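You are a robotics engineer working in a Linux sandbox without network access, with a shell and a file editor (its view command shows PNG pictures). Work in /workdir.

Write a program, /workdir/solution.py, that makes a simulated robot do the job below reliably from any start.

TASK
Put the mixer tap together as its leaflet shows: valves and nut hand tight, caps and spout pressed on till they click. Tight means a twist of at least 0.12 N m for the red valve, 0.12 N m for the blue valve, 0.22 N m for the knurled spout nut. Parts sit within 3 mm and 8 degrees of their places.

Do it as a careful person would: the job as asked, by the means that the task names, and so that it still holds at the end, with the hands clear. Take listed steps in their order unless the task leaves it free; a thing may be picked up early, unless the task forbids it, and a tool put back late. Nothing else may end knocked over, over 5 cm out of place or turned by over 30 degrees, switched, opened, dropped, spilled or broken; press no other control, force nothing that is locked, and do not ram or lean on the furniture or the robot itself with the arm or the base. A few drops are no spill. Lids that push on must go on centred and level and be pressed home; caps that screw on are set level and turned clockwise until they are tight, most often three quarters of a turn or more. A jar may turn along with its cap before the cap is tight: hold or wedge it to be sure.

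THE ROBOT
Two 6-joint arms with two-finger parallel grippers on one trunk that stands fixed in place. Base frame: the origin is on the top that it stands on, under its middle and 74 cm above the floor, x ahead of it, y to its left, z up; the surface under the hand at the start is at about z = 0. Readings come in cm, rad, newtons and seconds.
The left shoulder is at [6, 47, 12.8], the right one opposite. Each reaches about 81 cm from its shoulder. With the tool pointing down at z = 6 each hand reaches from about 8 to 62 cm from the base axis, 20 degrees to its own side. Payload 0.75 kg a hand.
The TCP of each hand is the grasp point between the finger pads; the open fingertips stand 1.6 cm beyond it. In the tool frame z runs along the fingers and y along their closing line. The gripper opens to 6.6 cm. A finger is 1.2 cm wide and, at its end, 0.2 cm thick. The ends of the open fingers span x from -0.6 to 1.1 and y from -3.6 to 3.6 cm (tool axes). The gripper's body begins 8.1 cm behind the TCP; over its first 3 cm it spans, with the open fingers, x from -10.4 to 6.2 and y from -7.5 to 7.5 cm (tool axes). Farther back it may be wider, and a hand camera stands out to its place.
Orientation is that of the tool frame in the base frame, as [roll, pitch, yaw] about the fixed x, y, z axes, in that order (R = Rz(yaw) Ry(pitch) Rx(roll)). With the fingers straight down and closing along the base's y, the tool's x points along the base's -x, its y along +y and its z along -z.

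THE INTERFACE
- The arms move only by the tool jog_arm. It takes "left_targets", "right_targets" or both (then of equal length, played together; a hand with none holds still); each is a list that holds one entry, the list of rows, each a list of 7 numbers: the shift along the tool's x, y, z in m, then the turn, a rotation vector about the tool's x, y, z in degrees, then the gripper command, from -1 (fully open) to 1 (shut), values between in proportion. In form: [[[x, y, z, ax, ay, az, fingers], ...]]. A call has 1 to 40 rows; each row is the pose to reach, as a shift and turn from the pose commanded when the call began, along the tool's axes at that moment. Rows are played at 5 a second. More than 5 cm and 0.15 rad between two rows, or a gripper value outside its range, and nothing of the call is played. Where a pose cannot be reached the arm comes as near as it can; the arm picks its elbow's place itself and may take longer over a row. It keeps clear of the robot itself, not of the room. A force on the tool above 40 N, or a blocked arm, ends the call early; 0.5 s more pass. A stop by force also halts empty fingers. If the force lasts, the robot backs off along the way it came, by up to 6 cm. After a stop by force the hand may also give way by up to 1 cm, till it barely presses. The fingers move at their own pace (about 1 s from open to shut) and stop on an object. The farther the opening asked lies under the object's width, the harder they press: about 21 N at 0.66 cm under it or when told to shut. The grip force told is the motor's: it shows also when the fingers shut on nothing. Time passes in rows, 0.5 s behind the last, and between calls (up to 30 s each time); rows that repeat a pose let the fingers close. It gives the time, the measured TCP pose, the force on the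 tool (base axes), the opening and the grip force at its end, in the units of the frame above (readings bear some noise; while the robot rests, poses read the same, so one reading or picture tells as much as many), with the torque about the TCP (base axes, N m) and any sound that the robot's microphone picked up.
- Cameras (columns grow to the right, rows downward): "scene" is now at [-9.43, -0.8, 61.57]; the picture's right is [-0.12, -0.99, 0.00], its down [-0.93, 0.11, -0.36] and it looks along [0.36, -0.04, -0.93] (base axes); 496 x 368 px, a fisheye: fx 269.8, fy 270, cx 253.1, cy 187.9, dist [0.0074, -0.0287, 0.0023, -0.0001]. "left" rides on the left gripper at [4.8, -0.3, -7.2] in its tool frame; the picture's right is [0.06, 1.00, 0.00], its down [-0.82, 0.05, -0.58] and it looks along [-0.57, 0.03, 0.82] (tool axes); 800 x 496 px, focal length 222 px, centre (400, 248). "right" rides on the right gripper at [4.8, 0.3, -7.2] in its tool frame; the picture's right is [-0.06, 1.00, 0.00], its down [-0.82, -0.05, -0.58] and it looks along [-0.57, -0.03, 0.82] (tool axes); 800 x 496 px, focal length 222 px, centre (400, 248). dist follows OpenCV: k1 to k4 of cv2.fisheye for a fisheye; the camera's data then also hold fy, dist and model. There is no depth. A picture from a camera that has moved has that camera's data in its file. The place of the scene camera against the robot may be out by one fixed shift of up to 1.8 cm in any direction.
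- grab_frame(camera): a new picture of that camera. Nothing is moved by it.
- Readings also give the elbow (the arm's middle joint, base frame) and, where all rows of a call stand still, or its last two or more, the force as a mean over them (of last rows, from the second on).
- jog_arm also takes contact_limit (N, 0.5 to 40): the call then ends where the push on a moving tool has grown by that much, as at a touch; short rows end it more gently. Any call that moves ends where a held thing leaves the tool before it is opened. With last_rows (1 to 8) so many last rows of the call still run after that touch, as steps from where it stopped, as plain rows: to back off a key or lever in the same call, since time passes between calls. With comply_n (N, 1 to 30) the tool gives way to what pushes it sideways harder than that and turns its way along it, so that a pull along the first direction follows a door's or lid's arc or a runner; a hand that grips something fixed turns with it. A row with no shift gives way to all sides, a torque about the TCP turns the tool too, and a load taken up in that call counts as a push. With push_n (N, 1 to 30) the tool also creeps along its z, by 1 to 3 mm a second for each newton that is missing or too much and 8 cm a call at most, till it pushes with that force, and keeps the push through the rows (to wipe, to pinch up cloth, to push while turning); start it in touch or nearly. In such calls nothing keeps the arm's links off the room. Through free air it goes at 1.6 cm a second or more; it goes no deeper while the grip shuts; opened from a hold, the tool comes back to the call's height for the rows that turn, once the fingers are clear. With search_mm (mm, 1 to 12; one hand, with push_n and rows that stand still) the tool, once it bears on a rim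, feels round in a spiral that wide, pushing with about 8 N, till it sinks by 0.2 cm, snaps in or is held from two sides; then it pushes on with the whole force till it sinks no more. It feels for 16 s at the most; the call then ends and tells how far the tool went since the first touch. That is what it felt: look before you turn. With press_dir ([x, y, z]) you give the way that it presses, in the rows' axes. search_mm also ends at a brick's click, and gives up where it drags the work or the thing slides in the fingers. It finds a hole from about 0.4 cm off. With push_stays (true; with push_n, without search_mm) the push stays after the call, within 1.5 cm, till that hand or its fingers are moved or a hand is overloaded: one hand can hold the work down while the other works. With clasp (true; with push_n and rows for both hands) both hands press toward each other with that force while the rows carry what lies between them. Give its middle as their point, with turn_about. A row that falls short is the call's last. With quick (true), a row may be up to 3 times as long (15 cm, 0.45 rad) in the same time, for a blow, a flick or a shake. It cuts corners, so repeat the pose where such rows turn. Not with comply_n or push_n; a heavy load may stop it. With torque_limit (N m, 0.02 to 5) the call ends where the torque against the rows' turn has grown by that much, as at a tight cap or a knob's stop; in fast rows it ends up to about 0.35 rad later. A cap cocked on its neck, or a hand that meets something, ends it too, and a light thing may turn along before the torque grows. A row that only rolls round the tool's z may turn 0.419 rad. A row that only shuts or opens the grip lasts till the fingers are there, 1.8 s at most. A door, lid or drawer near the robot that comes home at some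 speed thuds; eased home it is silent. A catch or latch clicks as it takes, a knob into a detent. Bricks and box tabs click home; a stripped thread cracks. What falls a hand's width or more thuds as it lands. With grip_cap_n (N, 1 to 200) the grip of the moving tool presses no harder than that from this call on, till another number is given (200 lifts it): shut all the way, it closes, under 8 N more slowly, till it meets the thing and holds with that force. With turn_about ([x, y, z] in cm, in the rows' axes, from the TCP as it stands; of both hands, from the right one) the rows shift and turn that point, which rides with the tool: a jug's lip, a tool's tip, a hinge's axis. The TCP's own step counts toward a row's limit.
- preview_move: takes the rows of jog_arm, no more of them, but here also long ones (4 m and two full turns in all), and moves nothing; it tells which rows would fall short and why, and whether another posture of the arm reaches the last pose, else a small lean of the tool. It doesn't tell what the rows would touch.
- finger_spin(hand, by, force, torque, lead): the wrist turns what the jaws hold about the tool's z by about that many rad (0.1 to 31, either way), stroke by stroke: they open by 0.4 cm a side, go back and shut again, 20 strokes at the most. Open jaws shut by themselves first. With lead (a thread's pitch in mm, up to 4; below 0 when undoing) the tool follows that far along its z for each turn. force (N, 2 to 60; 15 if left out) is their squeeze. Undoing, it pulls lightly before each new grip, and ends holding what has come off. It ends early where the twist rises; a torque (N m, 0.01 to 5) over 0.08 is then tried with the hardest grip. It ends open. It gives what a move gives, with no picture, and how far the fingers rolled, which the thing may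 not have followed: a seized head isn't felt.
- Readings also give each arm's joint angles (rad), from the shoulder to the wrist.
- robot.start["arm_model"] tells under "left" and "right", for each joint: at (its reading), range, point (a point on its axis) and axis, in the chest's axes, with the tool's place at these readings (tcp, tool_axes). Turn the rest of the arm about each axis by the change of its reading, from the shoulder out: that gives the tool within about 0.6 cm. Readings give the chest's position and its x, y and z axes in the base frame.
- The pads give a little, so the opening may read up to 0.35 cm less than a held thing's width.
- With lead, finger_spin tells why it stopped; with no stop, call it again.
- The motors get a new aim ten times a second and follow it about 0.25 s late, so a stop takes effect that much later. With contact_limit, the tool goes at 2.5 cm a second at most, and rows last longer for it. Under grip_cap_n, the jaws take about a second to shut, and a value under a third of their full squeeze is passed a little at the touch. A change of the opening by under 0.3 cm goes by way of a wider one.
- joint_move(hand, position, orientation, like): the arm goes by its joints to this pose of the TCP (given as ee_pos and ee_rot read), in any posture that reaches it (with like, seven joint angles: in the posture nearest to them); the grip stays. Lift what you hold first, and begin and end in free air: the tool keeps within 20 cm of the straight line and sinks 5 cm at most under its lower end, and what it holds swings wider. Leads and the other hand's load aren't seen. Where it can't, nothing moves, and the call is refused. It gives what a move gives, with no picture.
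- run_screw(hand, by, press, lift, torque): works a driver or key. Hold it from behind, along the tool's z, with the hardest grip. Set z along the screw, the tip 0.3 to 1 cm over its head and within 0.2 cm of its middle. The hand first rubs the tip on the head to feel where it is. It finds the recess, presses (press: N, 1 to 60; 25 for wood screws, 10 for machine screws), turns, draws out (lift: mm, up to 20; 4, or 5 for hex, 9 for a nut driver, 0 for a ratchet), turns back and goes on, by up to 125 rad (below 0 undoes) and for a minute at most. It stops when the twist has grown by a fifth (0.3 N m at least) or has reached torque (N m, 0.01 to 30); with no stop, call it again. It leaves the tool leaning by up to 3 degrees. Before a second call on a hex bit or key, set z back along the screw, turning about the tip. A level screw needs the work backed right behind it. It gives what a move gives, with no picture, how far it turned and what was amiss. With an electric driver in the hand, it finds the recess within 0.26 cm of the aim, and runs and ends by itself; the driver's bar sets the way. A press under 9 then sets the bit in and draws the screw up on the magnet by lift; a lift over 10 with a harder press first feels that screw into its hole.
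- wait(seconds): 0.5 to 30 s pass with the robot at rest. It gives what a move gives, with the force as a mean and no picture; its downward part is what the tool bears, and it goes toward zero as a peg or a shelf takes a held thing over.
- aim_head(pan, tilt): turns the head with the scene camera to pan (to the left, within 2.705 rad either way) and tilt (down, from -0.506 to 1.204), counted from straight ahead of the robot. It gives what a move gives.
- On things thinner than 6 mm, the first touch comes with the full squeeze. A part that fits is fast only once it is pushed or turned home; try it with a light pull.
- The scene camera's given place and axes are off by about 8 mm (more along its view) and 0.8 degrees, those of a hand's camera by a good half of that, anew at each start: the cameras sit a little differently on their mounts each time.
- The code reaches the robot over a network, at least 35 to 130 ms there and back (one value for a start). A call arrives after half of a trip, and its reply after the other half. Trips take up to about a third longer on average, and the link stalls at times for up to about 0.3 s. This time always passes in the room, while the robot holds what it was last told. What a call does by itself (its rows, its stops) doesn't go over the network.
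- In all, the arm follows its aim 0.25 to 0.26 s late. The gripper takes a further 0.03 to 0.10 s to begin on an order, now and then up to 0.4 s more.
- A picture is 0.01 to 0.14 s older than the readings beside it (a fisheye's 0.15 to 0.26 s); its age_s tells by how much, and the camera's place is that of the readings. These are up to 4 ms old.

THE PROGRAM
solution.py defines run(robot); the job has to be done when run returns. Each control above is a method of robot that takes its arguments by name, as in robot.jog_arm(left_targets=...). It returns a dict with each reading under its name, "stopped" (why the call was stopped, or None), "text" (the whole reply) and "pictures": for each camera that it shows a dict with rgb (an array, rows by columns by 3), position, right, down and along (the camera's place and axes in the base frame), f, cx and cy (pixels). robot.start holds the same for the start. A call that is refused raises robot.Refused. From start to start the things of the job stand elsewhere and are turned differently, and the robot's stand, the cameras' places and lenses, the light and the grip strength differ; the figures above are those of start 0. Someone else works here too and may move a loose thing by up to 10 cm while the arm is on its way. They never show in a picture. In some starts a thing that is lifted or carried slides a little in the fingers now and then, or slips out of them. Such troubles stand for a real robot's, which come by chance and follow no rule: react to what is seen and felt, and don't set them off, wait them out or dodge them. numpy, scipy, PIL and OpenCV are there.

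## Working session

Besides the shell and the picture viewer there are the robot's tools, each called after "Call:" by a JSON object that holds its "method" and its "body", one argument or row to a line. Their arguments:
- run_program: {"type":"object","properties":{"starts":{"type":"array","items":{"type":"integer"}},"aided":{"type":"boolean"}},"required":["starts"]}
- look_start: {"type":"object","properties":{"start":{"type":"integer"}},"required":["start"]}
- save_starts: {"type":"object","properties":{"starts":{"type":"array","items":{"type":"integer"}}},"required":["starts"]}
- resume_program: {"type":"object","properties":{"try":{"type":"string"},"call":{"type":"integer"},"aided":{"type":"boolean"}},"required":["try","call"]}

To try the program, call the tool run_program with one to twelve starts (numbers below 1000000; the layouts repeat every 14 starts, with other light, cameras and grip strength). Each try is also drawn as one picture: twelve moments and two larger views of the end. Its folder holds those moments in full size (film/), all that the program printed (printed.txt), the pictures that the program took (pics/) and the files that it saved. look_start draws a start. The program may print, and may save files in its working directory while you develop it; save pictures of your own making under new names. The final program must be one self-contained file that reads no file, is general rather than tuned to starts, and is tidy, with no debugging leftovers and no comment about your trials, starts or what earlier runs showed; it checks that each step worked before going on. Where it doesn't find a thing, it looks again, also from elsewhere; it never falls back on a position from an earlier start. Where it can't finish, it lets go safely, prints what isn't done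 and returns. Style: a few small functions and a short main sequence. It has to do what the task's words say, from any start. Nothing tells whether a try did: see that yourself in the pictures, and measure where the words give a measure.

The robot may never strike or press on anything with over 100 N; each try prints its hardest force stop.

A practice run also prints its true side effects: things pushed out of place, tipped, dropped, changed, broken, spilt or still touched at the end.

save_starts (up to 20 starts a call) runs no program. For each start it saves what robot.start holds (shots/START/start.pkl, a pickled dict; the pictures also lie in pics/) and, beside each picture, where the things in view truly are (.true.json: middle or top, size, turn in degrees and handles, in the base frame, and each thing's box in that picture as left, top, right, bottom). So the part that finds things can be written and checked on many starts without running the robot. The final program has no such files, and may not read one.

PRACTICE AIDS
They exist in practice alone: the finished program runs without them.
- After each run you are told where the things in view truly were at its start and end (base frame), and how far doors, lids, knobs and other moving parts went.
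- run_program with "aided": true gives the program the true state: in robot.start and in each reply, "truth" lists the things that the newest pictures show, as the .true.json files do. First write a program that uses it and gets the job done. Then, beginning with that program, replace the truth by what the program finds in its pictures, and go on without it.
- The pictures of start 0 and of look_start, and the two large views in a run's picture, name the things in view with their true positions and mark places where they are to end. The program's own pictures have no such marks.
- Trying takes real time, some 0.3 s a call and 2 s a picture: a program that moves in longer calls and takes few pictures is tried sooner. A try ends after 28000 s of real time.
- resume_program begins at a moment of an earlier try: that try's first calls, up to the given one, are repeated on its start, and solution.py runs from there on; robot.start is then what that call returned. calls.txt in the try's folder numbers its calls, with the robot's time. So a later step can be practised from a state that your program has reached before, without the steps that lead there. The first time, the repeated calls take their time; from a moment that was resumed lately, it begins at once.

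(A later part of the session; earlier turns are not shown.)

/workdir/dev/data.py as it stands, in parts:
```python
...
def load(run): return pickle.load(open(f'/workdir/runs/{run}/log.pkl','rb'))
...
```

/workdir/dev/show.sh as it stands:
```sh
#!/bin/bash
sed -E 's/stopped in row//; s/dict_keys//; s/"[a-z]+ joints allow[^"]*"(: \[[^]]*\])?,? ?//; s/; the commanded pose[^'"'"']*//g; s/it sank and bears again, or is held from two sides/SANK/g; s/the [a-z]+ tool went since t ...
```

Call:
{"method": "run_program", "body": {
  "starts": [0,2,4,5,7,9],
  "aided": true
}}

```text
start 0: the program ran to its end; ended at 1530 s after 1043 calls; force stops 3, the hardest at 46 N; side effects: none; picture: runs/014_start0/film.png
truly, at the start (base frame, cm): cover plate middle [5.1, -15.7, 0.7], turned -164.0 degrees; valve seat middle [20.8, -32.0, 0.7], turned -116.0 degrees; seal ring middle [42.8, 27.4, 1.7], turned -94.0 degrees; valve seat middle [19.4, -5.2, 0.7], turned -65.0 degrees; seal ring middle [42.6, 22.2, 1.7], turned -95.0 degrees; flow limiter middle [23.1, 6.5, 0.7], turned 135.0 degrees; seal ring middle [42.2, 14.8, 1.7], turned -90.0 degrees; valve shroud middle [5.0, 23.1, 2.5], turned -180.0 degrees; cross handle middle [27.6, 26.6, 1.0], turned 172.0 degrees; valve shroud middle [27.3, 18.2, 2.5], turned -65.0 degrees; cross handle middle [44.6, -1.9, 1.0], turned 100.0 degrees; red valve middle [11.2, -3.1, 3.3], turned -10.0 degrees; red index cap middle [0.3, -29.4, 0.6], turned -83.0 degrees; blue valve middle [49.5, -16.4, 3.3], turned 79.0 degrees; blue index cap middle [13.0, -26.8, 0.6], turned -113.0 degrees; knurled spout nut middle [40.2, -34.2, 1.6], turned -13.0 degrees
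truly, at the end (base frame, cm): cover plate middle [33.3, -4.0, 3.1], turned -90.0 degrees; valve seat middle [20.8, -32.0, 0.7], turned -116.0 degrees; seal ring middle [42.8, 27.4, 1.7], turned -94.0 degrees; flow limiter middle [33.3, -4.0, 4.3], turned 115.0 degrees; seal ring middle [32.6, -8.2, 4.0], turned -173.0 degrees; valve shroud middle [33.2, -13.1, 6.3], turned 129.0 degrees; cross handle middle [27.6, 26.6, 1.0], turned 172.0 degrees; valve shroud middle [27.3, 18.2, 2.5], turned -65.0 degrees; cross handle middle [33.1, -13.0, 9.8], turned 89.0 degrees; red valve middle [11.2, -3.1, 3.3], turned -10.0 degrees; red index cap middle [0.3, -29.4, 0.6], turned -83.0 degrees; blue index cap middle [33.2, -13.0, 11.5], turned -120.0 degrees; knurled spout nut middle [29.3, 2.8, 4.8], turned -84.0 degrees; swan neck spout middle [39.7, -14.2, 1.2], turned 9.0 degrees; long peg middle [35.2, 49.4, 6.7], turned -90.0 degrees; short peg middle [25.2, 49.4, 4.4], turned -90.0 degrees
mount 0.5983630794138686
0.51/1.25 0.52/0.79 0.49/0.42 0.52/0.09 0.51/0.14 0.49/0.17 0.51/0.11 0.51/0.08
mount 0.5617019949140086
0.51/0.26 0.49/0.36 0.50/0.28 0.49/0.20 0.49/0.18 0.43/0.12 0.49/0.10 0.51/0.05

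start 2: the program ran to its end; ended at 111 s after 63 calls; force stops 0; side effects: none; picture: runs/014_start2/film.png
truly, at the start (base frame, cm): cover plate middle [7.4, -13.3, 0.7], turned 6.0 degrees; valve seat middle [44.8, -23.9, 0.7], turned 150.0 degrees; seal ring middle [42.2, 22.2, 1.7], turned -90.0 degrees; valve seat middle [42.6, -12.9, 0.7], turned 20.0 degrees; seal ring middle [42.2, 14.9, 1.7], turned -89.0 degrees; flow limiter middle [17.1, 3.4, 0.7], turned -96.0 degrees; seal ring middle [42.2, 9.8, 1.7], turned -90.0 degrees; valve shroud middle [24.3, -5.8, 2.5], turned 177.0 degrees; cross handle middle [31.6, 15.9, 1.0], turned 94.0 degrees; valve shroud middle [13.0, 12.2, 2.5], turned -175.0 degrees; cross handle middle [21.2, 15.9, 1.0], turned 39.0 degrees; red valve middle [21.4, -44.6, 3.3], turned -148.0 degrees; red index cap middle [15.4, -22.1, 0.6], turned -174.0 degrees; blue valve middle [43.6, -19.0, 3.3], turned 41.0 degrees; blue index cap middle [18.3, -46.0, 0.6], turned 57.0 degrees; knurled spout nut middle [4.0, -29.9, 1.6], turned 123.0 degrees
truly, at the end (base frame, cm): cover plate middle [33.1, -9.0, 4.9], turned 90.0 degrees; valve seat middle [44.8, -23.9, 0.7], turned 150.0 degrees; seal ring middle [42.2, 22.2, 1.7], turned -90.0 degrees; valve seat middle [42.6, -12.9, 0.7], turned 20.0 degrees; seal ring middle [42.2, 14.9, 1.7], turned -89.0 degrees; flow limiter middle [17.1, 3.4, 0.7], turned -96.0 degrees; valve shroud middle [24.3, -5.8, 2.5], turned 177.0 degrees; cross handle middle [31.6, 15.9, 1.0], turned 94.0 degrees; valve shroud middle [13.0, 12.2, 2.5], turned -175.0 degrees; cross handle middle [21.2, 15.9, 1.0], turned 39.0 degrees; red valve middle [21.4, -44.6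, 3.3], turned -148.0 degrees; red index cap middle [15.4, -22.1, 0.6], turned -174.0 degrees; blue valve middle [43.6, -19.0, 3.3], turned 41.0 degrees; blue index cap middle [18.3, -46.0, 0.6], turned 57.0 degrees; knurled spout nut middle [4.0, -29.9, 1.6], turned 123.0 degrees; swan neck spout middle [42.9, -31.5, 9.1], turned 90.0 degrees
mount 0.5830235520795871
0.53/2.28 0.52/0.59 0.53/0.41 0.56/0.22 0.55/0.20 0.50/0.18 0.54/0.18 0.52/0.10
mount 0.631695266680783
0.58/2.70 0.54/0.44 0.57/0.54 0.57/0.16 0.57/0.15 0.56/0.09 0.54/0.08 0.56/0.09
REFUSED jog_arm the rows must be a list of 1 to 40 entries
).tolist()]}, **options))
                     ~~~~~~~~~~~~~~~~~~^^^^^^^^^^^^^^^^^^^^^^^^^^^^^^^^^^^^^^^^^^^^^^^^^^^^^^^^^^^^^^^^^^
  File "/workdir/dev/harness.py", line 19, in call
    try: r=getattr(s._r,name)(**kw)
           ~~~~~~~~~~~~~~~~~~^^^^^^
           ~~~~~~~~~~~~^^
Refused: the rows must be a list of 1 to 40 entries

start 4: the program ran to its end; ended at 1294 s after 863 calls; force stops 0; side effects: none; picture: runs/014_start4/film.png
truly, at the start (base frame, cm): cover plate middle [24.7, 1.0, 0.7], turned -78.0 degrees; valve seat middle [33.3, -20.4, 0.7], turned -112.0 degrees; seal ring middle [47.4, 27.2, 1.7], turned -80.0 degrees; valve seat middle [47.1, -16.9, 0.7], turned -34.0 degrees; seal ring middle [46.9, 21.5, 1.7], turned -86.0 degrees; flow limiter middle [41.7, 23.7, 0.7], turned -55.0 degrees; seal ring middle [46.8, 15.8, 1.7], turned -99.0 degrees; valve shroud middle [15.3, -2.8, 2.5], turned 67.0 degrees; cross handle middle [33.5, 27.2, 1.0], turned 77.0 degrees; valve shroud middle [33.2, 18.7, 2.5], turned 91.0 degrees; cross handle middle [21.0, 19.7, 1.0], turned -98.0 degrees; red valve middle [44.6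, -41.2, 3.3], turned 161.0 degrees; red index cap middle [54.3, -34.8, 0.6], turned -46.0 degrees; blue valve middle [33.9, -36.4, 3.3], turned 9.0 degrees; blue index cap middle [14.9, -35.9, 0.6], turned 38.0 degrees; knurled spout nut middle [12.1, -11.8, 1.6], turned -54.0 degrees
truly, at the end (base frame, cm): cover plate middle [38.2, -4.1, 3.1], turned -90.0 degrees; valve seat middle [33.3, -20.4, 0.7], turned -112.0 degrees; seal ring middle [47.4, 27.2, 1.7], turned -80.0 degrees; seal ring middle [38.2, -13.1, 6.3], turned -116.0 degrees; seal ring middle [38.3, -4.0, 6.3], turned -144.0 degrees; valve shroud middle [23.0, -6.8, 2.5], turned -26.0 degrees; cross handle middle [33.5, 27.2, 1.0], turned 77.0 degrees; valve shroud middle [33.2, 18.7, 2.5], turned 91.0 degrees; cross handle middle [21.9, 15.4, 1.0], turned -131.0 degrees; red valve middle [44.6, -41.2, 3.3], turned 161.0 degrees; red index cap middle [54.3, -34.8, 0.6], turned -46.0 degrees; blue valve middle [38.2, -13.0, 8.4], turned 16.0 degrees; blue index cap middle [38.2, -13.0, 11.5], turned 29.0 degrees; knurled spout nut middle [20.4, -13.0, 1.6], turned -140.0 degrees; swan neck spout middle [33.5, -4.0, 13.7], turned -90.0 degrees; short peg middle [25.2, 49.4, 4.4], turned -90.0 degrees
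mount 0.5735999692615273
0.51/1.08 0.51/1.46 0.51/4.44 0.53/1.26 0.52/0.25 0.49/0.66 0.50/0.23 0.48/0.14
mount 0.5124245224734528
0.47/2.11 0.46/0.90 0.47/0.31 0.47/0.24 0.47/0.32 0.43/0.13 0.47/0.12 0.46/0.05

start 5: the program ran to its end; ended at 128 s after 88 calls; force stops 0; side effects: none; picture: runs/014_start5/film.png
truly, at the start (base frame, cm): cover plate middle [19.2, 0.8, 0.7], turned -50.0 degrees; valve seat middle [52.7, 16.5, 0.7], turned -39.0 degrees; seal ring middle [47.2, 27.2, 1.7], turned -90.0 degrees; valve seat middle [49.1, 2.8, 0.7], turned -46.0 degrees; seal ring middle [47.2, 20.3, 1.7], turned -91.0 degrees; flow limiter middle [61.2, 26.3, 0.7], turned -139.0 degrees; seal ring middle [47.1, 15.3, 1.7], turned -87.0 degrees; valve shroud middle [27.4, 20.9, 2.5], turned -84.0 degrees; cross handle middle [36.1, 27.6, 1.0], turned 148.0 degrees; valve shroud middle [35.2, 15.5, 2.5], turned 37.0 degrees; cross handle middle [17.1, 17.9, 1.0], turned 135.0 degrees; red valve middle [19.8, -5.8, 3.3], turned 170.0 degrees; red index cap middle [26.4, -42.8, 0.6], turned -32.0 degrees; blue valve middle [45.7, 0.3, 3.3], turned 140.0 degrees; blue index cap middle [22.7, -17.0, 0.6], turned 72.0 degrees; knurled spout nut middle [33.9, -35.7, 1.6], turned -71.0 degrees
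truly, at the end (base frame, cm): cover plate middle [38.1, -4.0, 4.8], turned -90.0 degrees; seal ring middle [47.2, 27.2, 1.7], turned -90.0 degrees; valve seat middle [49.1, 2.8, 0.7], turned -46.0 degrees; seal ring middle [47.2, 20.3, 1.7], turned -91.0 degrees; valve shroud middle [27.4, 20.9, 2.5], turned -84.0 degrees; cross handle middle [36.1, 27.6, 1.0], turned 148.0 degrees; valve shroud middle [35.2, 15.5, 2.5], turned 37.0 degrees; cross handle middle [17.1, 17.9, 1.0], turned 135.0 degrees; red valve middle [16.1, -9.2, 1.1], turned 119.0 degrees; red index cap middle [26.4, -42.8, 0.6], turned -32.0 degrees; blue valve middle [45.7, 0.3, 3.3], turned 140.0 degrees; blue index cap middle [22.7, -17.0, 0.6], turned 72.0 degrees; knurled spout nut middle [33.9, -35.7, 1.6], turned -71.0 degrees; swan neck spout middle [47.9, -26.5, 9.1], turned 90.0 degrees; short peg middle [25.2, 49.4, 4.4], turned -90.0 degrees; short peg middle [30.2, 49.4, 4.4], turned -90.0 degrees
mount 0.5571384125008133
0.56/1.55 0.58/0.36 0.54/0.27 0.58/0.17 0.54/0.18 0.52/0.08 0.55/0.07 0.52/0.04
mount 0.5598195812241734
0.48/1.37 0.47/0.84 0.49/0.19 0.48/0.24 0.50/0.18 0.45/0.12 0.50/0.12 0.49/0.10
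REFUSED jog_arm the rows must be a list of 1 to 40 entries
).tolist()]}, **options))
                     ~~~~~~~~~~~~~~~~~~^^^^^^^^^^^^^^^^^^^^^^^^^^^^^^^^^^^^^^^^^^^^^^^^^^^^^^^^^^^^^^^^^^
  File "/workdir/dev/harness.py", line 19, in call
    try: r=getattr(s._r,name)(**kw)
           ~~~~~~~~~~~~~~~~~~^^^^^^
           ~~~~~~~~~~~~^^
Refused: the rows must be a list of 1 to 40 entries

start 7: the program ran to its end; ended at 699 s after 436 calls; force stops 2, the hardest at 53 N; side effects: none; picture: runs/014_start7/film.png
truly, at the start (base frame, cm): cover plate middle [14.9, -14.1, 0.7], turned 120.0 degrees; valve seat middle [42.5, -24.4, 0.7], turned -47.0 degrees; valve seat middle [42.9, -6.7, 0.7], turned -170.0 degrees; seal ring middle [42.2, 16.0, 1.7], turned -90.0 degrees; flow limiter middle [49.1, -4.9, 0.7], turned 25.0 degrees; seal ring middle [41.8, 10.0, 1.7], turned -86.0 degrees; valve shroud middle [9.0, 6.2, 2.5], turned 121.0 degrees; cross handle middle [19.5, 3.1, 1.0], turned -4.0 degrees; valve shroud middle [33.7, 22.9, 2.5], turned -138.0 degrees; cross handle middle [50.1, 28.3, 1.0], turned 118.0 degrees; red valve middle [12.5, -31.3, 3.3], turned 108.0 degrees; red index cap middle [30.0, -37.9, 0.6], turned -18.0 degrees; blue valve middle [18.5, -27.3, 3.3], turned 10.0 degrees; blue index cap middle [7.4, -31.8, 0.6], turned -160.0 degrees; knurled spout nut middle [48.5, -41.8, 1.6], turned 8.0 degrees; swan neck spout middle [42.9, -31.5, 9.1], turned 90.0 degrees
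truly, at the end (base frame, cm): cover plate middle [33.1, -9.1, 3.1], turned 90.0 degrees; valve seat middle [33.2, -18.0, 4.3], turned -56.0 degrees; seal ring middle [31.7, -9.2, 5.4], turned 111.0 degrees; valve seat middle [42.9, -6.7, 0.7], turned -170.0 degrees; seal ring middle [33.1, -18.0, 6.3], turned -121.0 degrees; seal ring middle [41.8, 10.0, 1.7], turned -86.0 degrees; valve shroud middle [9.0, 6.2, 2.5], turned 121.0 degrees; cross handle middle [19.5, 3.1, 1.0], turned -4.0 degrees; valve shroud middle [33.7, 22.9, 2.5], turned -138.0 degrees; cross handle middle [50.1, 28.3, 1.0], turned 118.0 degrees; red valve middle [12.5, -31.3, 3.3], turned 106.0 degrees; red index cap middle [30.0, -37.9, 0.6], turned -18.0 degrees; blue valve middle [15.1, -31.0, 1.1], turned -103.0 degrees; blue index cap middle [7.4, -31.8, 0.6], turned -160.0 degrees; knurled spout nut middle [48.5, -41.8, 1.6], turned 8.0 degrees; swan neck spout middle [42.9, -31.5, 9.1], turned 90.0 degrees
mount 0.5697574208991368
0.48/0.87 0.50/0.94 0.48/0.34 0.52/0.22 0.50/0.21 0.48/0.09 0.52/0.14 0.48/0.12
mount 0.5601357168491526
0.48/0.77 0.47/0.18 0.47/0.32 0.47/0.28 0.47/0.19 - 0.48/0.07 0.48/0.05
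REFUSED jog_arm the rows must be a list of 1 to 40 entries
).tolist()]}, **options))
                     ~~~~~~~~~~~~~~~~~~^^^^^^^^^^^^^^^^^^^^^^^^^^^^^^^^^^^^^^^^^^^^^^^^^^^^^^^^^^^^^^^^^^
  File "/workdir/dev/harness.py", line 19, in call
    try: r=getattr(s._r,name)(**kw)
           ~~~~~~~~~~~~~~~~~~^^^^^^
           ~~~~~~~~~~~~^^
Refused: the rows must be a list of 1 to 40 entries

start 9: the program ran to its end; ended at 1520 s after 1065 calls; force stops 12, the hardest at 54 N; side effects: none; picture: runs/014_start9/film.png
truly, at the start (base frame, cm): cover plate middle [22.8, -12.5, 0.7], turned 95.0 degrees; valve seat middle [43.7, -0.7, 0.7], turned 161.0 degrees; seal ring middle [42.2, 22.2, 1.7], turned -90.0 degrees; valve seat middle [47.7, -13.1, 0.7], turned -150.0 degrees; seal ring middle [42.0, 16.8, 1.7], turned -91.0 degrees; flow limiter middle [48.6, -3.9, 0.7], turned 69.0 degrees; seal ring middle [42.2, 9.8, 1.7], turned -90.0 degrees; valve shroud middle [11.6, -6.4, 2.5], turned 40.0 degrees; cross handle middle [10.8, 22.8, 1.0], turned -49.0 degrees; valve shroud middle [23.5, 20.1, 2.5], turned -176.0 degrees; cross handle middle [24.2, 9.0, 1.0], turned 72.0 degrees; red valve middle [40.4, -38.6, 3.3], turned 28.0 degrees; red index cap middle [1.9, -24.3, 0.6], turned 80.0 degrees; blue valve middle [36.9, -44.1, 3.3], turned 80.0 degrees; blue index cap middle [22.8, -39.5, 0.6], turned 50.0 degrees; knurled spout nut middle [6.1, -15.9, 1.6], turned -119.0 degrees
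truly, at the end (base frame, cm): cover plate middle [33.3, -9.0, 3.1], turned 90.0 degrees; valve seat middle [43.7, -0.7, 0.7], turned 161.0 degrees; valve seat middle [51.7, -13.3, 0.7], turned -152.0 degrees; seal ring middle [33.3, -18.0, 6.3], turned -8.0 degrees; seal ring middle [42.2, 9.8, 1.7], turned -90.0 degrees; valve shroud middle [32.6, -18.4, 9.3], turned -37.0 degrees; cross handle middle [10.8, 22.8, 1.0], turned -49.0 degrees; valve shroud middle [23.5, 20.1, 2.5], turned -176.0 degrees; cross handle middle [26.6, -8.6, 1.8], turned 73.0 degrees; red valve middle [40.4, -38.6, 3.3], turned 28.0 degrees; red index cap middle [1.9, -24.3, 0.6], turned 80.0 degrees; blue index cap middle [47.6, -14.0, 1.1], turned -139.0 degrees; knurled spout nut middle [23.9, -12.2, 2.1], turned 99.0 degrees; swan neck spout middle [28.5, -9.1, 13.7], turned -89.0 degrees; long peg middle [35.2, 44.4, 6.7], turned -90.0 degrees; short peg middle [25.2, 44.4, 4.4], turned -90.0 degrees
mount 0.5878233879228388
0.51/0.40 0.51/0.34 0.50/0.19 0.53/0.22 0.52/0.14 0.49/0.08 0.52/0.14 0.50/0.07
mount 0.6136793524377665
0.60/0.41 0.55/0.15 0.59/0.32 0.56/0.33 0.59/0.19 0.53/0.06 0.56/0.22 0.56/0.14
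```

```bash
cd /workdir && cat > dev/t.py <<'EOF'
from off import *
import sys
f=lambda v:'('+' '.join('%.1f'%x for x in v)+')'
for name in sys.argv[1:]:
  for k in (0,2,4,5,7,9):
    for d in load(f'014_start{k}')['D']:
        if name in d['kind']:
            s=''
            for t,at,tr,ex,F in d['rec']: s+=f" {t[0]}{f(at*(10,10,1))}T({tr[0]*10:.0f} {tr[1]*10:.0f} {tr[2]:.1f} {tr[3]:.0f})"+('S' if ex and 'sank' in ex.get('stopped','') else '!' if ex and 'stopped' in ex else '')+('*' if ex and 'heard' in ex else '') if t=='hover' or (t,at) is not None else ''
            print(k,d['kind'][-5:],d['method'][0]+d['method'][-1],'o' if d['off'].any() else '-',s,'L%.0f'%d['lifted'][3] if 'lifted' in d else '')
EOF
cd dev && python t.py plate | sed -E 's/\(-?[0-9.]+ -?[0-9.]+ ([0-9.-]+)\)T/\1/g'
```

```text
0 plate hp o  h5.8(0 0 5.8 1) h4.6(-1 -1 4.6 0) d2.4(-1 -1 2.5 0) L1
0 plate we o  h5.6(2 1 5.7 0) w5.1(1 1 5.1 1) w4.5(0 1 4.5 1) w2.6(0 0 2.5 1) L1
0 plate s3 -  h5.9(1 1 5.8 1) s3.6(0 0 3.6 0)S L1
0 plate s8 -  h5.7(1 0 5.7 0) s2.4(1 1 2.5 0)S L0
0 plate s3 -  h5.8(1 0 5.8 0) s2.4(1 1 2.5 0)S 
2 plate s3 o  h6.0(1 1 5.8 1) s2.5(-1 -1 2.4 1)S L7
4 plate hp -  h5.7(0 1 5.1 1) h4.5(0 -1 3.7 1) d3.0(0 1 2.5 0) L1
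4 plate we o  h6.1(1 5 5.8 2) w5.3(4 5 5.1 1) w5.1(3 5 5.2 0) w5.2(2 4 5.2 0) L1
4 plate s3 o  h5.9(0 1 5.7 1) s2.4(1 1 2.5 0)S L1
4 plate s8 o  h5.8(2 -2 5.8 0) s2.3(1 1 2.5 0)S L0
4 plate s8 -  h5.8(-1 0 5.6 1) s2.1(-1 -1 2.5 0) 
5 plate we -  h6.0(1 1 5.9 1) w5.1(0 0 5.1 0) w4.1(0 1 4.2 0) w2.6(0 0 2.6 0) L1
5 plate s3 o  h5.8(-1 0 5.9 0) s2.4(1 1 2.5 0)S L1
5 plate s8 o  h6.3(5 3 6.1 1) s2.3(0 0 2.5 0)S L7
7 plate s8 -  h5.7(0 0 5.7 0) s2.4(0 1 2.5 1) L1
7 plate hp o  h5.7(1 -1 5.7 0) h4.7(-1 -1 4.6 1) h4.7(-1 -1 4.6 1) h5.2(1 -3 5.1 0) h5.1(1 -2 5.2 0) d2.4(1 -1 2.5 0) L0
7 plate we -  h5.7(2 -1 5.7 0) w4.9(1 -1 5.0 0) w3.7(0 -1 3.7 0) w2.6(0 -1 2.6 0) L0
7 plate s3 -  h5.8(1 0 4.5 7) s2.4(0 -1 2.4 2)S L6
7 plate s8 -  h5.7(2 3 5.5 1) s2.5(-1 -1 2.4 1)S 
9 plate we o  h6.0(3 1 5.9 1) w5.1(5 4 5.1 1) w5.1(5 4 5.2 1) w5.1(5 3 5.2 1) L1
9 plate s3 -  h6.0(3 2 6.0 1) s2.4(0 -1 2.4 2)S L8
9 plate s8 -  h5.8(0 0 2.5 8) s5.1(0 0 2.5 8) L8
9 plate hp -  h5.9(0 0 2.5 8) h5.3(0 0 2.5 8) h5.3(0 0 2.5 8) h5.3(0 0 2.5 8) h5.2(0 0 2.5 8) d5.3(0 0 2.5 8) L8
9 plate s3 -  h5.7(0 0 2.5 8) s5.1(0 0 2.5 8)S 
```

```bash
cd /workdir/dev && python t.py seat limiter ring "blue valve" | sed -E 's/\(-?[0-9.]+ -?[0-9.]+ ([0-9.-]+)\)T/\1/g'
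```

```text
0  seat hp -  h7.3(1 1 7.3 1) h6.1(0 0 6.1 0) d5.8(1 0 5.8 0) L0
0  seat we -  h7.2(0 2 7.2 2) w6.2(0 1 6.2 1) w5.8(-1 0 5.8 1) L1
0  seat s3 -  h7.3(0 1 7.2 2) s5.8(0 1 5.8 1)S L2
0  seat s8 -  h7.4(1 4 7.3 2) s6.2(4 6 6.4 3) L3
0  seat s3 -  h7.2(0 1 7.4 2) s5.9(0 1 6.0 1) 
4  seat hp -  h7.2(1 0 7.1 1) h6.0(0 -1 6.0 0) d5.9(0 -1 5.9 0) L0
4  seat we o  h7.2(0 -1 7.2 2) w5.9(0 -1 5.8 2) L2
4  seat s3 -  h7.1(-1 1 7.0 1) s5.7(0 1 5.7 1)S L2
4  seat s8 -  h7.3(2 0 7.3 1) s5.7(-1 1 5.7 3) L2
4  seat s8 -  h7.4(1 0 7.3 3) s5.8(0 -1 5.5 15)S 
7  seat s8 o  h7.0(0 1 6.9 2) s5.8(-1 1 5.7 2) L1
7  seat hp o  h7.1(1 1 7.0 2) h6.0(-1 0 5.8 0) d5.9(-1 0 5.8 0) L0
7  seat we -  h7.2(1 1 7.0 2) w6.2(0 1 6.1 2) w5.9(-1 1 5.7 2) L2
7  seat s3 -  h7.0(0 1 6.9 2) s5.9(0 0 5.7 2)S L3
7  seat s8 -  h7.1(1 1 7.0 3) s5.8(0 1 5.7 2)S 
9  seat we o  h7.3(145 49 0.0 0) w5.8(145 49 0.0 0) L0
9  seat s3 o  h7.4(145 49 0.0 0) s-0.4(145 49 0.0 0) L0
9  seat s8 -  h7.5(145 49 0.0 0) s-0.4(145 49 0.0 0) L0
9  seat hp o  h7.2(145 49 0.0 0) h6.0(145 49 0.0 0) d5.6(145 49 0.0 0) L0
9  seat s3 -  h7.3(145 49 0.0 0) s-0.8(145 49 0.0 0) 
0 miter hp -  h7.2(1 0 7.3 1) h6.1(0 0 6.2 0) d6.0(0 0 6.1 0) 
4 miter hp -  h6.8(-2 0 6.7 1) h6.1(0 1 6.0 1) d6.0(1 0 5.9 1) 
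7 miter s8 -  h7.2(-1 3 7.1 2) s5.8(-1 -1 5.8 7)S 
9 miter we -  h7.5(1 2 7.4 2) w6.1(0 1 6.0 1) 
0  ring hp o  h7.1(-2 0 7.2 4) h6.7(-2 0 6.8 4) h6.3(-3 1 6.4 4) h6.5(-2 1 6.6 4) h6.6(-1 1 6.6 4) L4
0  ring we -  h6.6(-1 2 6.7 4) w6.3(0 -1 6.3 4) L4
0  ring s3 -  h7.3(0 -1 7.4 3) s6.4(1 -8 6.5 4) L6
0  ring s8 -  h7.2(0 -1 7.1 6) s6.2(2 -1 6.1 7) L7
0  ring s3 -  h7.2(1 -1 7.3 2) s6.2(1 4 6.3 4) 
0  ring hp -  h7.1(-1 -1 7.1 1) h6.1(0 0 6.1 1) 
4  ring hp -  h6.2(0 0 6.4 1) h6.2(0 0 6.4 1) L1
4  ring we -  h6.9(-1 -3 7.3 1) w6.1(-1 -4 6.5 1) L1
4  ring s3 o  h8.2(4 -4 8.3 5) s5.9(4 -6 5.3 22) L21
4  ring s8 -  h7.1(0 -1 7.0 1) s6.2(4 7 5.4 19)S L18
4  ring s8 -  h7.1(0 0 7.1 1) s6.1(0 0 6.1 0) 
4  ring hp -  h7.3(1 -1 7.5 1) h6.3(1 -2 6.5 0) h6.4(2 -2 6.6 0) h6.4(0 -1 6.6 1) h6.4(0 0 6.5 1) L1
4  ring we -  h7.5(0 0 7.5 2) w6.4(2 3 6.4 2) w6.3(2 3 6.4 1) L1
4  ring s3 -  h7.1(-1 -2 7.3 1) s5.9(0 0 6.1 0)S 
7  ring s8 o  h7.0(1 -2 7.0 1) s6.7(-3 -2 6.7 3) L3
7  ring hp -  h7.2(1 -2 7.2 1) h6.7(1 -1 6.7 1) h6.7(1 0 6.7 1) h6.7(1 0 6.7 1) h6.7(1 0 6.7 1) L0
7  ring we o  h7.2(2 -1 7.2 1) w6.7(1 0 6.8 1) w6.7(1 1 6.8 1) w6.7(2 0 6.8 1) L0
7  ring s3 o  h6.9(-1 -2 7.0 1) s6.6(-3 2 6.7 1) L1
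7  ring s8 -  h7.4(-1 -4 7.4 3) s6.8(0 -6 6.7 4) L5
7  ring we -  h7.2(1 -3 7.2 2) w6.7(2 -5 6.7 3) w6.7(2 -5 6.7 3) w6.7(2 -5 6.7 3) L2
7  ring s3 -  h7.1(0 -2 7.1 2) s6.7(-3 -3 6.7 3) L2
7  ring s8 -  h7.1(0 -1 7.2 1) s6.1(0 1 6.1 1) 
9  ring we o  h7.3(4 -2 7.2 5) w6.8(5 -2 6.7 5) w6.8(5 -2 6.7 5) w6.8(5 -2 6.7 5) L5
9  ring s3 -  h7.0(1 0 6.9 5) s6.7(-1 1 6.6 5) L5
9  ring s8 -  h7.5(3 -2 7.4 5) s6.2(8 -8 5.5 20)S L19
9  ring hp -  h7.4(2 0 7.5 1) h6.3(0 -1 6.4 1) h6.4(0 -1 6.4 1) h6.5(0 -1 6.5 1) h6.4(-1 -2 6.5 0) L0
9  ring s3 -  h7.3(-1 -1 7.3 2) s6.1(0 1 6.1 1) 
9  ring we -  h7.4(0 1 7.4 1) w6.5(2 3 6.5 1) w6.3(2 3 6.3 3) 
0 valve hp -  h7.2(0 0 7.4 1) h6.1(0 0 6.4 1) d5.4(0 0 5.6 0) L0
0 valve we o  h7.4(0 1 7.5 1) w5.8(0 0 6.0 1) L1
0 valve s3 -  h7.2(-2 0 7.4 0) s5.4(0 0 5.6 0)S L1
0 valve s8 o  h7.4(-3 2 7.6 1) s5.2(1 1 5.5 6)S L0
0 valve s3 -  h7.4(-1 1 7.7 1) s5.3(0 0 5.6 0)S 
4 valve hp -  h7.4(-1 1 7.8 1) h6.1(0 0 6.5 0) d5.5(-1 -1 5.9 0) L0
4 valve we o  h7.5(-1 -2 7.8 2) w6.3(2 0 6.7 3) w5.2(0 0 5.6 0) L0
4 valve s3 o  h7.5(1 1 7.8 1) s5.3(0 0 5.6 0)S L1
4 valve s8 o  h7.4(1 -2 7.6 2) s5.4(0 0 5.6 0) L0
4 valve s8 -  h7.6(-2 1 7.9 2) s5.3(0 0 5.6 0)S 
7 valve s8 o  h7.2(-181 -130 -1.1 104) s2.1(-181 -130 -1.1 104) L104
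7 valve hp -  h7.2(-181 -130 -1.1 104) h6.0(-181 -130 -1.1 104) d5.5(-181 -130 -1.1 104) L104
7 valve we o  h7.3(-181 -130 -1.1 104) w6.4(-181 -130 -1.1 104) w5.0(-181 -130 -1.1 104) L104
7 valve s3 -  h7.2(-181 -130 -1.1 104) s2.2(-181 -130 -1.1 104)S L104
7 valve s8 -  h7.2(-181 -130 -1.1 104) s2.4(-181 -130 -1.1 104)S 
9 valve we o  h7.4(2 0 7.6 1) w6.2(3 -1 6.4 1) w5.9(1 -1 6.0 0) w5.4(0 0 5.6 0) L0
9 valve s3 o  h7.2(0 -2 7.4 1) s5.4(0 0 5.6 0)S L0
9 valve s8 o  h7.4(0 0 7.6 0) s5.4(0 0 5.6 0)S L0
9 valve hp o  h7.4(1 1 7.6 1) h6.1(1 0 6.3 2) d5.4(0 0 5.6 0) L0
9 valve s3 -  h7.3(0 -2 7.5 1) s5.5(1 0 5.6 4)S 
```

```bash
cd /workdir/dev && python t.py nut shroud handle cap | sed -E 's/\(-?[0-9.]+ -?[0-9.]+ ([0-9.-]+)\)T/\1/g' | grep -v "^9 .*[0-9][0-9][0-9] "; for k in 0 4 9; do ./show.sh 014_start$k | grep -E "^[0-9]+ [0-9]+s (spout 0|blue index).*(push|after|search|hop|wigg|hold)" | cut -c1-170; done
```

```text
0 t nut hp o  h7.4(3 1 7.6 1) h6.4(1 -1 6.6 0) h6.4(1 -1 6.6 0) h6.4(2 0 6.6 0) h6.4(2 0 6.6 0) d5.8(4 5 5.7 12) L14
0 t nut we o  h7.2(-1 1 7.4 1) w6.0(-1 3 6.2 2) w6.0(-2 3 6.1 2) w6.0(-2 3 6.1 2) L2
0 t nut s3 o  h7.2(-1 -1 7.4 1) s5.9(-1 4 6.1 1) L2
0 t nut s8 -  h7.6(2 2 7.7 2) s5.7(3 6 5.8 6) L6
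0 t nut hp -  h7.3(-1 1 7.5 1) h6.2(-1 1 6.4 0) d5.8(0 4 6.1 0) L1
0 t nut we -  h7.3(0 1 7.5 1) w6.1(-1 2 6.2 1) w6.0(-1 2 6.2 1) w6.1(-1 2 6.2 1) L1
0 t nut s3 o  h7.4(2 0 7.6 1) s5.9(1 4 6.1 1) L0
0 t nut s8 o  h7.5(3 0 7.7 2) s5.8(4 4 6.0 2) L1
0 t nut s8 -  h7.3(0 1 7.4 1) s5.7(4 6 5.7 6) L6
0 t nut we -  h7.5(0 1 7.7 1) w6.0(3 3 6.1 2) w5.9(3 3 6.1 1) w5.9(2 3 6.1 0) L0
0 t nut s3 -  h7.3(-2 2 7.6 1) s5.9(0 0 6.0 5)S L5
4 t nut hp -  h7.1(-178 -90 0.0 180) h6.3(-178 -90 0.0 180) h6.5(-178 -90 0.0 180) h6.5(-178 -90 0.0 180) h6.0(-178 -90 0.0 180) d5.3(-178 -90 0.0 180) L180
4 t nut we o  h7.2(-178 -90 0.0 180) w5.7(-178 -90 0.0 180) w5.5(-178 -90 0.0 180) w5.5(-178 -90 0.0 180) L180
4 t nut s3 o  h7.4(-178 -90 0.0 180) s4.8(-178 -90 0.0 180)S L180
4 t nut s8 -  h7.6(-178 -90 0.0 180) s5.4(-178 -90 0.0 180) L180
4 t nut hp o  h7.2(-178 -90 0.0 180) h6.6(-178 -90 0.0 180) h6.4(-178 -90 0.0 180) h6.3(-178 -90 0.0 180) h6.3(-178 -90 0.0 180) d5.4(-178 -90 0.0 180) L180
4 t nut we o  h7.7(-178 -90 0.0 180) w5.9(-178 -90 0.0 180) w5.4(-178 -90 0.0 180) w5.4(-178 -90 0.0 180) L180
4 t nut s3 -  h7.5(-178 -90 0.0 180) s5.5(-178 -90 0.0 180) L180
4 t nut s8 o  h7.2(-178 -90 0.0 180) s4.8(-178 -90 0.0 180)S L180
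4 t nut we -  h7.3(-178 -90 0.0 180) w6.4(-178 -90 0.0 180) w5.5(-178 -90 0.0 180) w5.5(-178 -90 0.0 180) 
9 t nut we o  h7.5(2 1 7.6 1) w6.4(5 3 6.5 1) w6.3(5 3 6.5 1) w6.3(5 2 6.3 3) L4
9 t nut s3 -  h7.5(0 0 7.7 1) s5.3(6 6 4.4 27)S L27
9 t nut s8 o  h7.2(1 0 7.3 1) s4.5(0 0 4.7 0) L0
9 t nut hp -  h7.5(2 0 7.7 1) h6.2(1 0 6.4 1) d4.8(2 2 4.3 14) L15
9 t nut we o  h7.2(-2 1 7.3 1) w6.3(-3 1 6.5 1) w6.3(-3 1 6.5 1) w6.3(-3 1 6.5 0) L1
9 t nut s3 -  h7.3(0 0 7.4 1) s4.8(1 1 4.9 0) L2
9 t nut s8 o  h7.5(2 2 7.6 1) s6.1(5 7 6.0 7) L6
9 t nut hp -  h7.2(-91 -31 -0.4 90) h6.2(-91 -31 -0.4 90) d4.4(-91 -31 -0.4 90) L90
9 t nut s8 -  h7.0(-91 -31 -0.4 90) s4.5(-91 -31 -0.4 90)S 
0 hroud hp o  h7.7(2 0 7.7 2) h6.7(0 -1 6.7 0) d3.8(1 0 3.8 0) L0
0 hroud we o  h7.9(2 2 7.9 1) w6.7(1 1 6.7 1) w5.8(1 1 5.9 1) w4.4(1 1 4.5 0) L1
0 hroud s3 o  h8.1(3 4 8.1 1) s6.6(6 3 6.2 14) L16
0 hroud s8 o  h7.9(-6 -12 7.9 5) s6.8(-5 -7 6.2 16)S L20
0 hroud s3 -  h8.5(-6 -6 6.2 17) s8.1(3 -7 6.1 18) L19
0 hroud s8 -  h8.4(4 -7 6.2 17) s8.1(0 0 3.8 0) 
4 hroud hp -  h7.8(-1 1 7.6 2) h6.6(-1 0 6.5 1) d3.9(0 1 3.8 1) L0
4 hroud we o  h7.9(2 0 7.7 2) w7.1(4 2 7.0 0) w7.1(4 1 7.0 1) w7.1(3 1 6.9 3) L3
4 hroud s3 -  h8.0(-2 0 7.9 2) s3.9(0 0 3.8 2)S L1
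4 hroud s8 o  h8.0(0 2 7.8 2) s6.5(6 4 6.0 19) L18
4 hroud s8 -  h7.9(-152 62 0.0 0) s3.6(-152 62 0.0 0)S 
9 hroud we -  h8.1(2 1 8.0 1) w7.5(3 3 7.4 1) w6.9(2 2 6.9 1) w6.7(1 1 6.7 1) L1
9 hroud s3 o  h7.9(2 3 7.9 1) s3.8(1 0 3.8 0)S L1
9 hroud s8 -  h7.8(0 1 7.8 1) s3.6(1 1 3.8 0) L0
9 hroud hp -  h7.9(-3 -2 8.5 1) h6.7(-3 -3 7.3 1) d5.2(-1 0 6.6 8) L5
9 hroud s3 -  h7.8(-4 -2 9.1 9) s5.2(-3 -6 6.5 10) L10
9 hroud s8 -  h8.1(-7 -8 7.9 5) s7.4(-7 -6 6.5 16)S L20
9 hroud we -  h8.4(-5 -6 6.1 17) w8.4(-5 -6 6.1 18) w8.4(-5 -6 6.1 18) w8.4(-5 -6 6.1 17) L19
0 andle hp o  h12.5(2 -1 12.5 3) h11.5(1 -1 11.6 2) d8.7(0 0 8.8 2) L1
0 andle we -  h12.7(-1 -1 12.7 4) w11.1(0 -1 11.0 4) w10.0(0 -1 10.0 4) w9.0(0 0 9.0 4) L3
0 andle s3 o  h12.7(2 -1 12.8 3) s8.6(0 0 8.7 3)S L3
0 andle s8 o  h12.7(1 -1 12.8 3) s8.6(0 0 8.6 3)S L3
0 andle s3 -  h12.7(0 1 13.0 0) s11.4(4 3 11.5 1) L2
0 andle s8 -  h12.7(-1 -1 12.9 0) s8.5(0 0 8.7 1) 
4 andle hp o  h12.8(-163 284 0.0 0) h11.4(-163 284 0.0 0) d11.3(-163 284 0.0 0) L0
4 andle we -  h12.7(-163 284 0.0 0) w11.3(-163 284 0.0 0) w11.3(-163 284 0.0 0) w11.3(-163 284 0.0 0) L0
4 andle s3 o  h12.8(-163 284 0.0 0) s10.3(-163 284 0.0 0)S L0
4 andle s8 -  h12.5(-163 284 0.0 0) s10.0(-163 284 0.0 0)S L0
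4 andle s8 -  h12.5(-163 284 0.0 0) s11.2(-163 284 0.0 0) 
9 andle we o  h12.7(1 -3 12.6 3) w12.0(2 -1 11.9 3) w12.0(1 -1 11.9 3) w11.9(0 -1 11.9 3) L3
9 andle s3 o  h12.8(-1 -1 12.8 3) s12.0(11 -4 11.9 4) L4
9 andle s8 -  h12.5(1 -2 12.5 3) s11.9(-1 -2 11.8 4) L4
9 andle hp -  h12.7(0 -1 12.7 3) h11.9(0 -1 12.0 2) h11.9(0 -1 12.0 2) h11.9(0 -1 12.0 2) h11.9(0 0 12.0 2) d11.9(0 0 11.9 4) L4
9 andle s3 -  h12.7(1 -1 12.7 3) s12.0(6 3 12.0 3) L4
9 andle s8 -  h12.5(-1 -1 12.5 3) s12.0(-3 4 11.9 4) L4
9 andle we -  h12.9(-1 1 12.9 3) w12.0(2 5 12.0 4) w11.9(1 4 11.9 4) w11.9(1 5 11.9 4) L3
0 x cap hp -  h12.5(-3 -2 12.8 1) h11.4(-1 -1 11.7 0) d11.0(-1 -1 11.3 0) 
4 x cap hp -  h12.6(0 -3 12.9 1) h11.3(-1 -2 11.5 1) d11.2(0 -1 11.5 1) 
9 x cap we -  h12.7(1 -1 12.9 1) w12.0(3 1 12.1 1) w11.9(3 1 12.1 1) w11.9(2 1 12.1 1) 
989 1463s blue index cap -9: hold 0.70 37 [-0.06 0.01 0.13 0.01 -0.35 0.00]
996 1468s blue index cap -9: hop [0.00 0.00 0.00] [0.02 0.06 10.97] [-0.10 -0.10 11.30 0.00 -120.00]
998 1471s blue index cap -9: push 5 {'heard': 'snap'} [4.40 6.00 3.30] [0.00 0.00 10.90 0.00 -120.00]
1001 1473s blue index cap -9: after [0.00 0.00 10.90 0.00 -120.00]
1014 1496s spout 0: hold 0.07 88 [0.00 -0.00 -0.05 -0.09 -0.15 0.06]
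1027 1508s spout 0: hop [0.00 0.00 0.00] [-0.07 -0.05 4.95] [6.50 -10.20 -0.50 92.00 9.00]
1029 1510s spout 0: push 5 {} [5.80 9.50 2.30] [6.50 -10.20 -0.50 92.00 9.00]
1031 1512s spout 0: push 8 {} [3.80 7.20 1.40] [6.50 -10.20 -0.50 92.00 9.00]
1033 1515s spout 0: push 12 {} [1.50 2.20 3.10] [6.50 -10.20 -0.50 92.00 9.00]
1035 1517s spout 0: push 16 {} [-2.90 -2.40 19.80] [6.50 -10.20 -0.50 92.00 9.00]
1037 1520s spout 0: push 22 {} [-6.20 -6.60 23.40] [6.50 -10.20 -0.50 92.00 9.00]
1040 1526s spout 0: after [6.50 -10.20 -0.50 92.00 9.00]
822 1241s blue index cap -9: hold 0.64 30 [-0.01 0.01 0.05 -0.00 -0.09 0.00]
829 1247s blue index cap -9: hop [-0.00 -0.00 0.00] [0.02 0.00 11.19] [0.00 -0.10 11.50 1.00 29.00]
831 1249s blue index cap -9: push 5 {'heard': 'snap'} [-2.90 -1.80 2.20] [0.00 0.00 10.80 0.00 29.00]
834 1251s blue index cap -9: after [0.00 0.00 10.90 0.00 29.00]
847 1273s spout 0: hold 0.44 155 [-0.14 0.05 -0.10 -0.18 0.78 0.54]
854 1279s spout 0: hop [0.00 0.00 0.00] [-0.29 -0.22 5.22] [-4.90 0.00 5.00 1.00 -90.00]
856 1281s spout 0: push 5 {'heard': 'snap'} [6.20 11.40 6.70] [-4.90 0.00 4.80 2.00 -90.00]
859 1284s spout 0: after [-4.70 0.00 5.10 0.00 -90.00]
1014 1450s blue index cap -9: hold 0.65 35 [-0.05 0.02 0.10 -0.01 -0.19 -0.00]
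1023 1462s blue index cap -9: wiggle [-0.00 -0.00 0.00] [0.14 0.21 11.94] [0.20 0.10 12.10 1.00 73.00]
1025 1464s blue index cap -9: push 5 {'stops so far': '12, the hardest at 54 N'} [-0.30 0.30 10.40] [0.30 0.20 12.10 1.00 73.00]
1027 1466s blue index cap -9: push 8 {'stops so far': '12, the hardest at 54 N'} [1.30 1.80 12.00] [0.30 0.20 12.10 1.00 73.00]
1029 1468s blue index cap -9: push 12 {'stops so far': '12, the hardest at 54 N'} [2.00 2.30 12.30] [0.40 0.30 11.90 9.00 72.00]
1031 1471s blue index cap -9: push 16 {'stops so far': '12, the hardest at 54 N'} [4.70 5.50 19.80] [0.60 0.40 11.10 36.00 72.00]
1033 1473s blue index cap -9: push 22 {'stops so far': '12, the hardest at 54 N'} [3.30 5.10 26.00] [0.60 0.50 11.10 36.00 72.00]
1036 1475s blue index cap -9: after [14.40 4.00 -0.30 90.00 -139.00]
1049 1496s spout 0: hold 0.56 166 [-0.09 -0.03 0.01 -0.55 -0.19 -0.22]
1058 1508s spout 0: wiggle [-0.00 -0.00 0.00] [0.14 0.15 4.96] [-4.70 -0.10 5.10 0.00 -89.00]
1061 1511s spout 0: after [-4.70 -0.10 5.10 0.00 -89.00]
```

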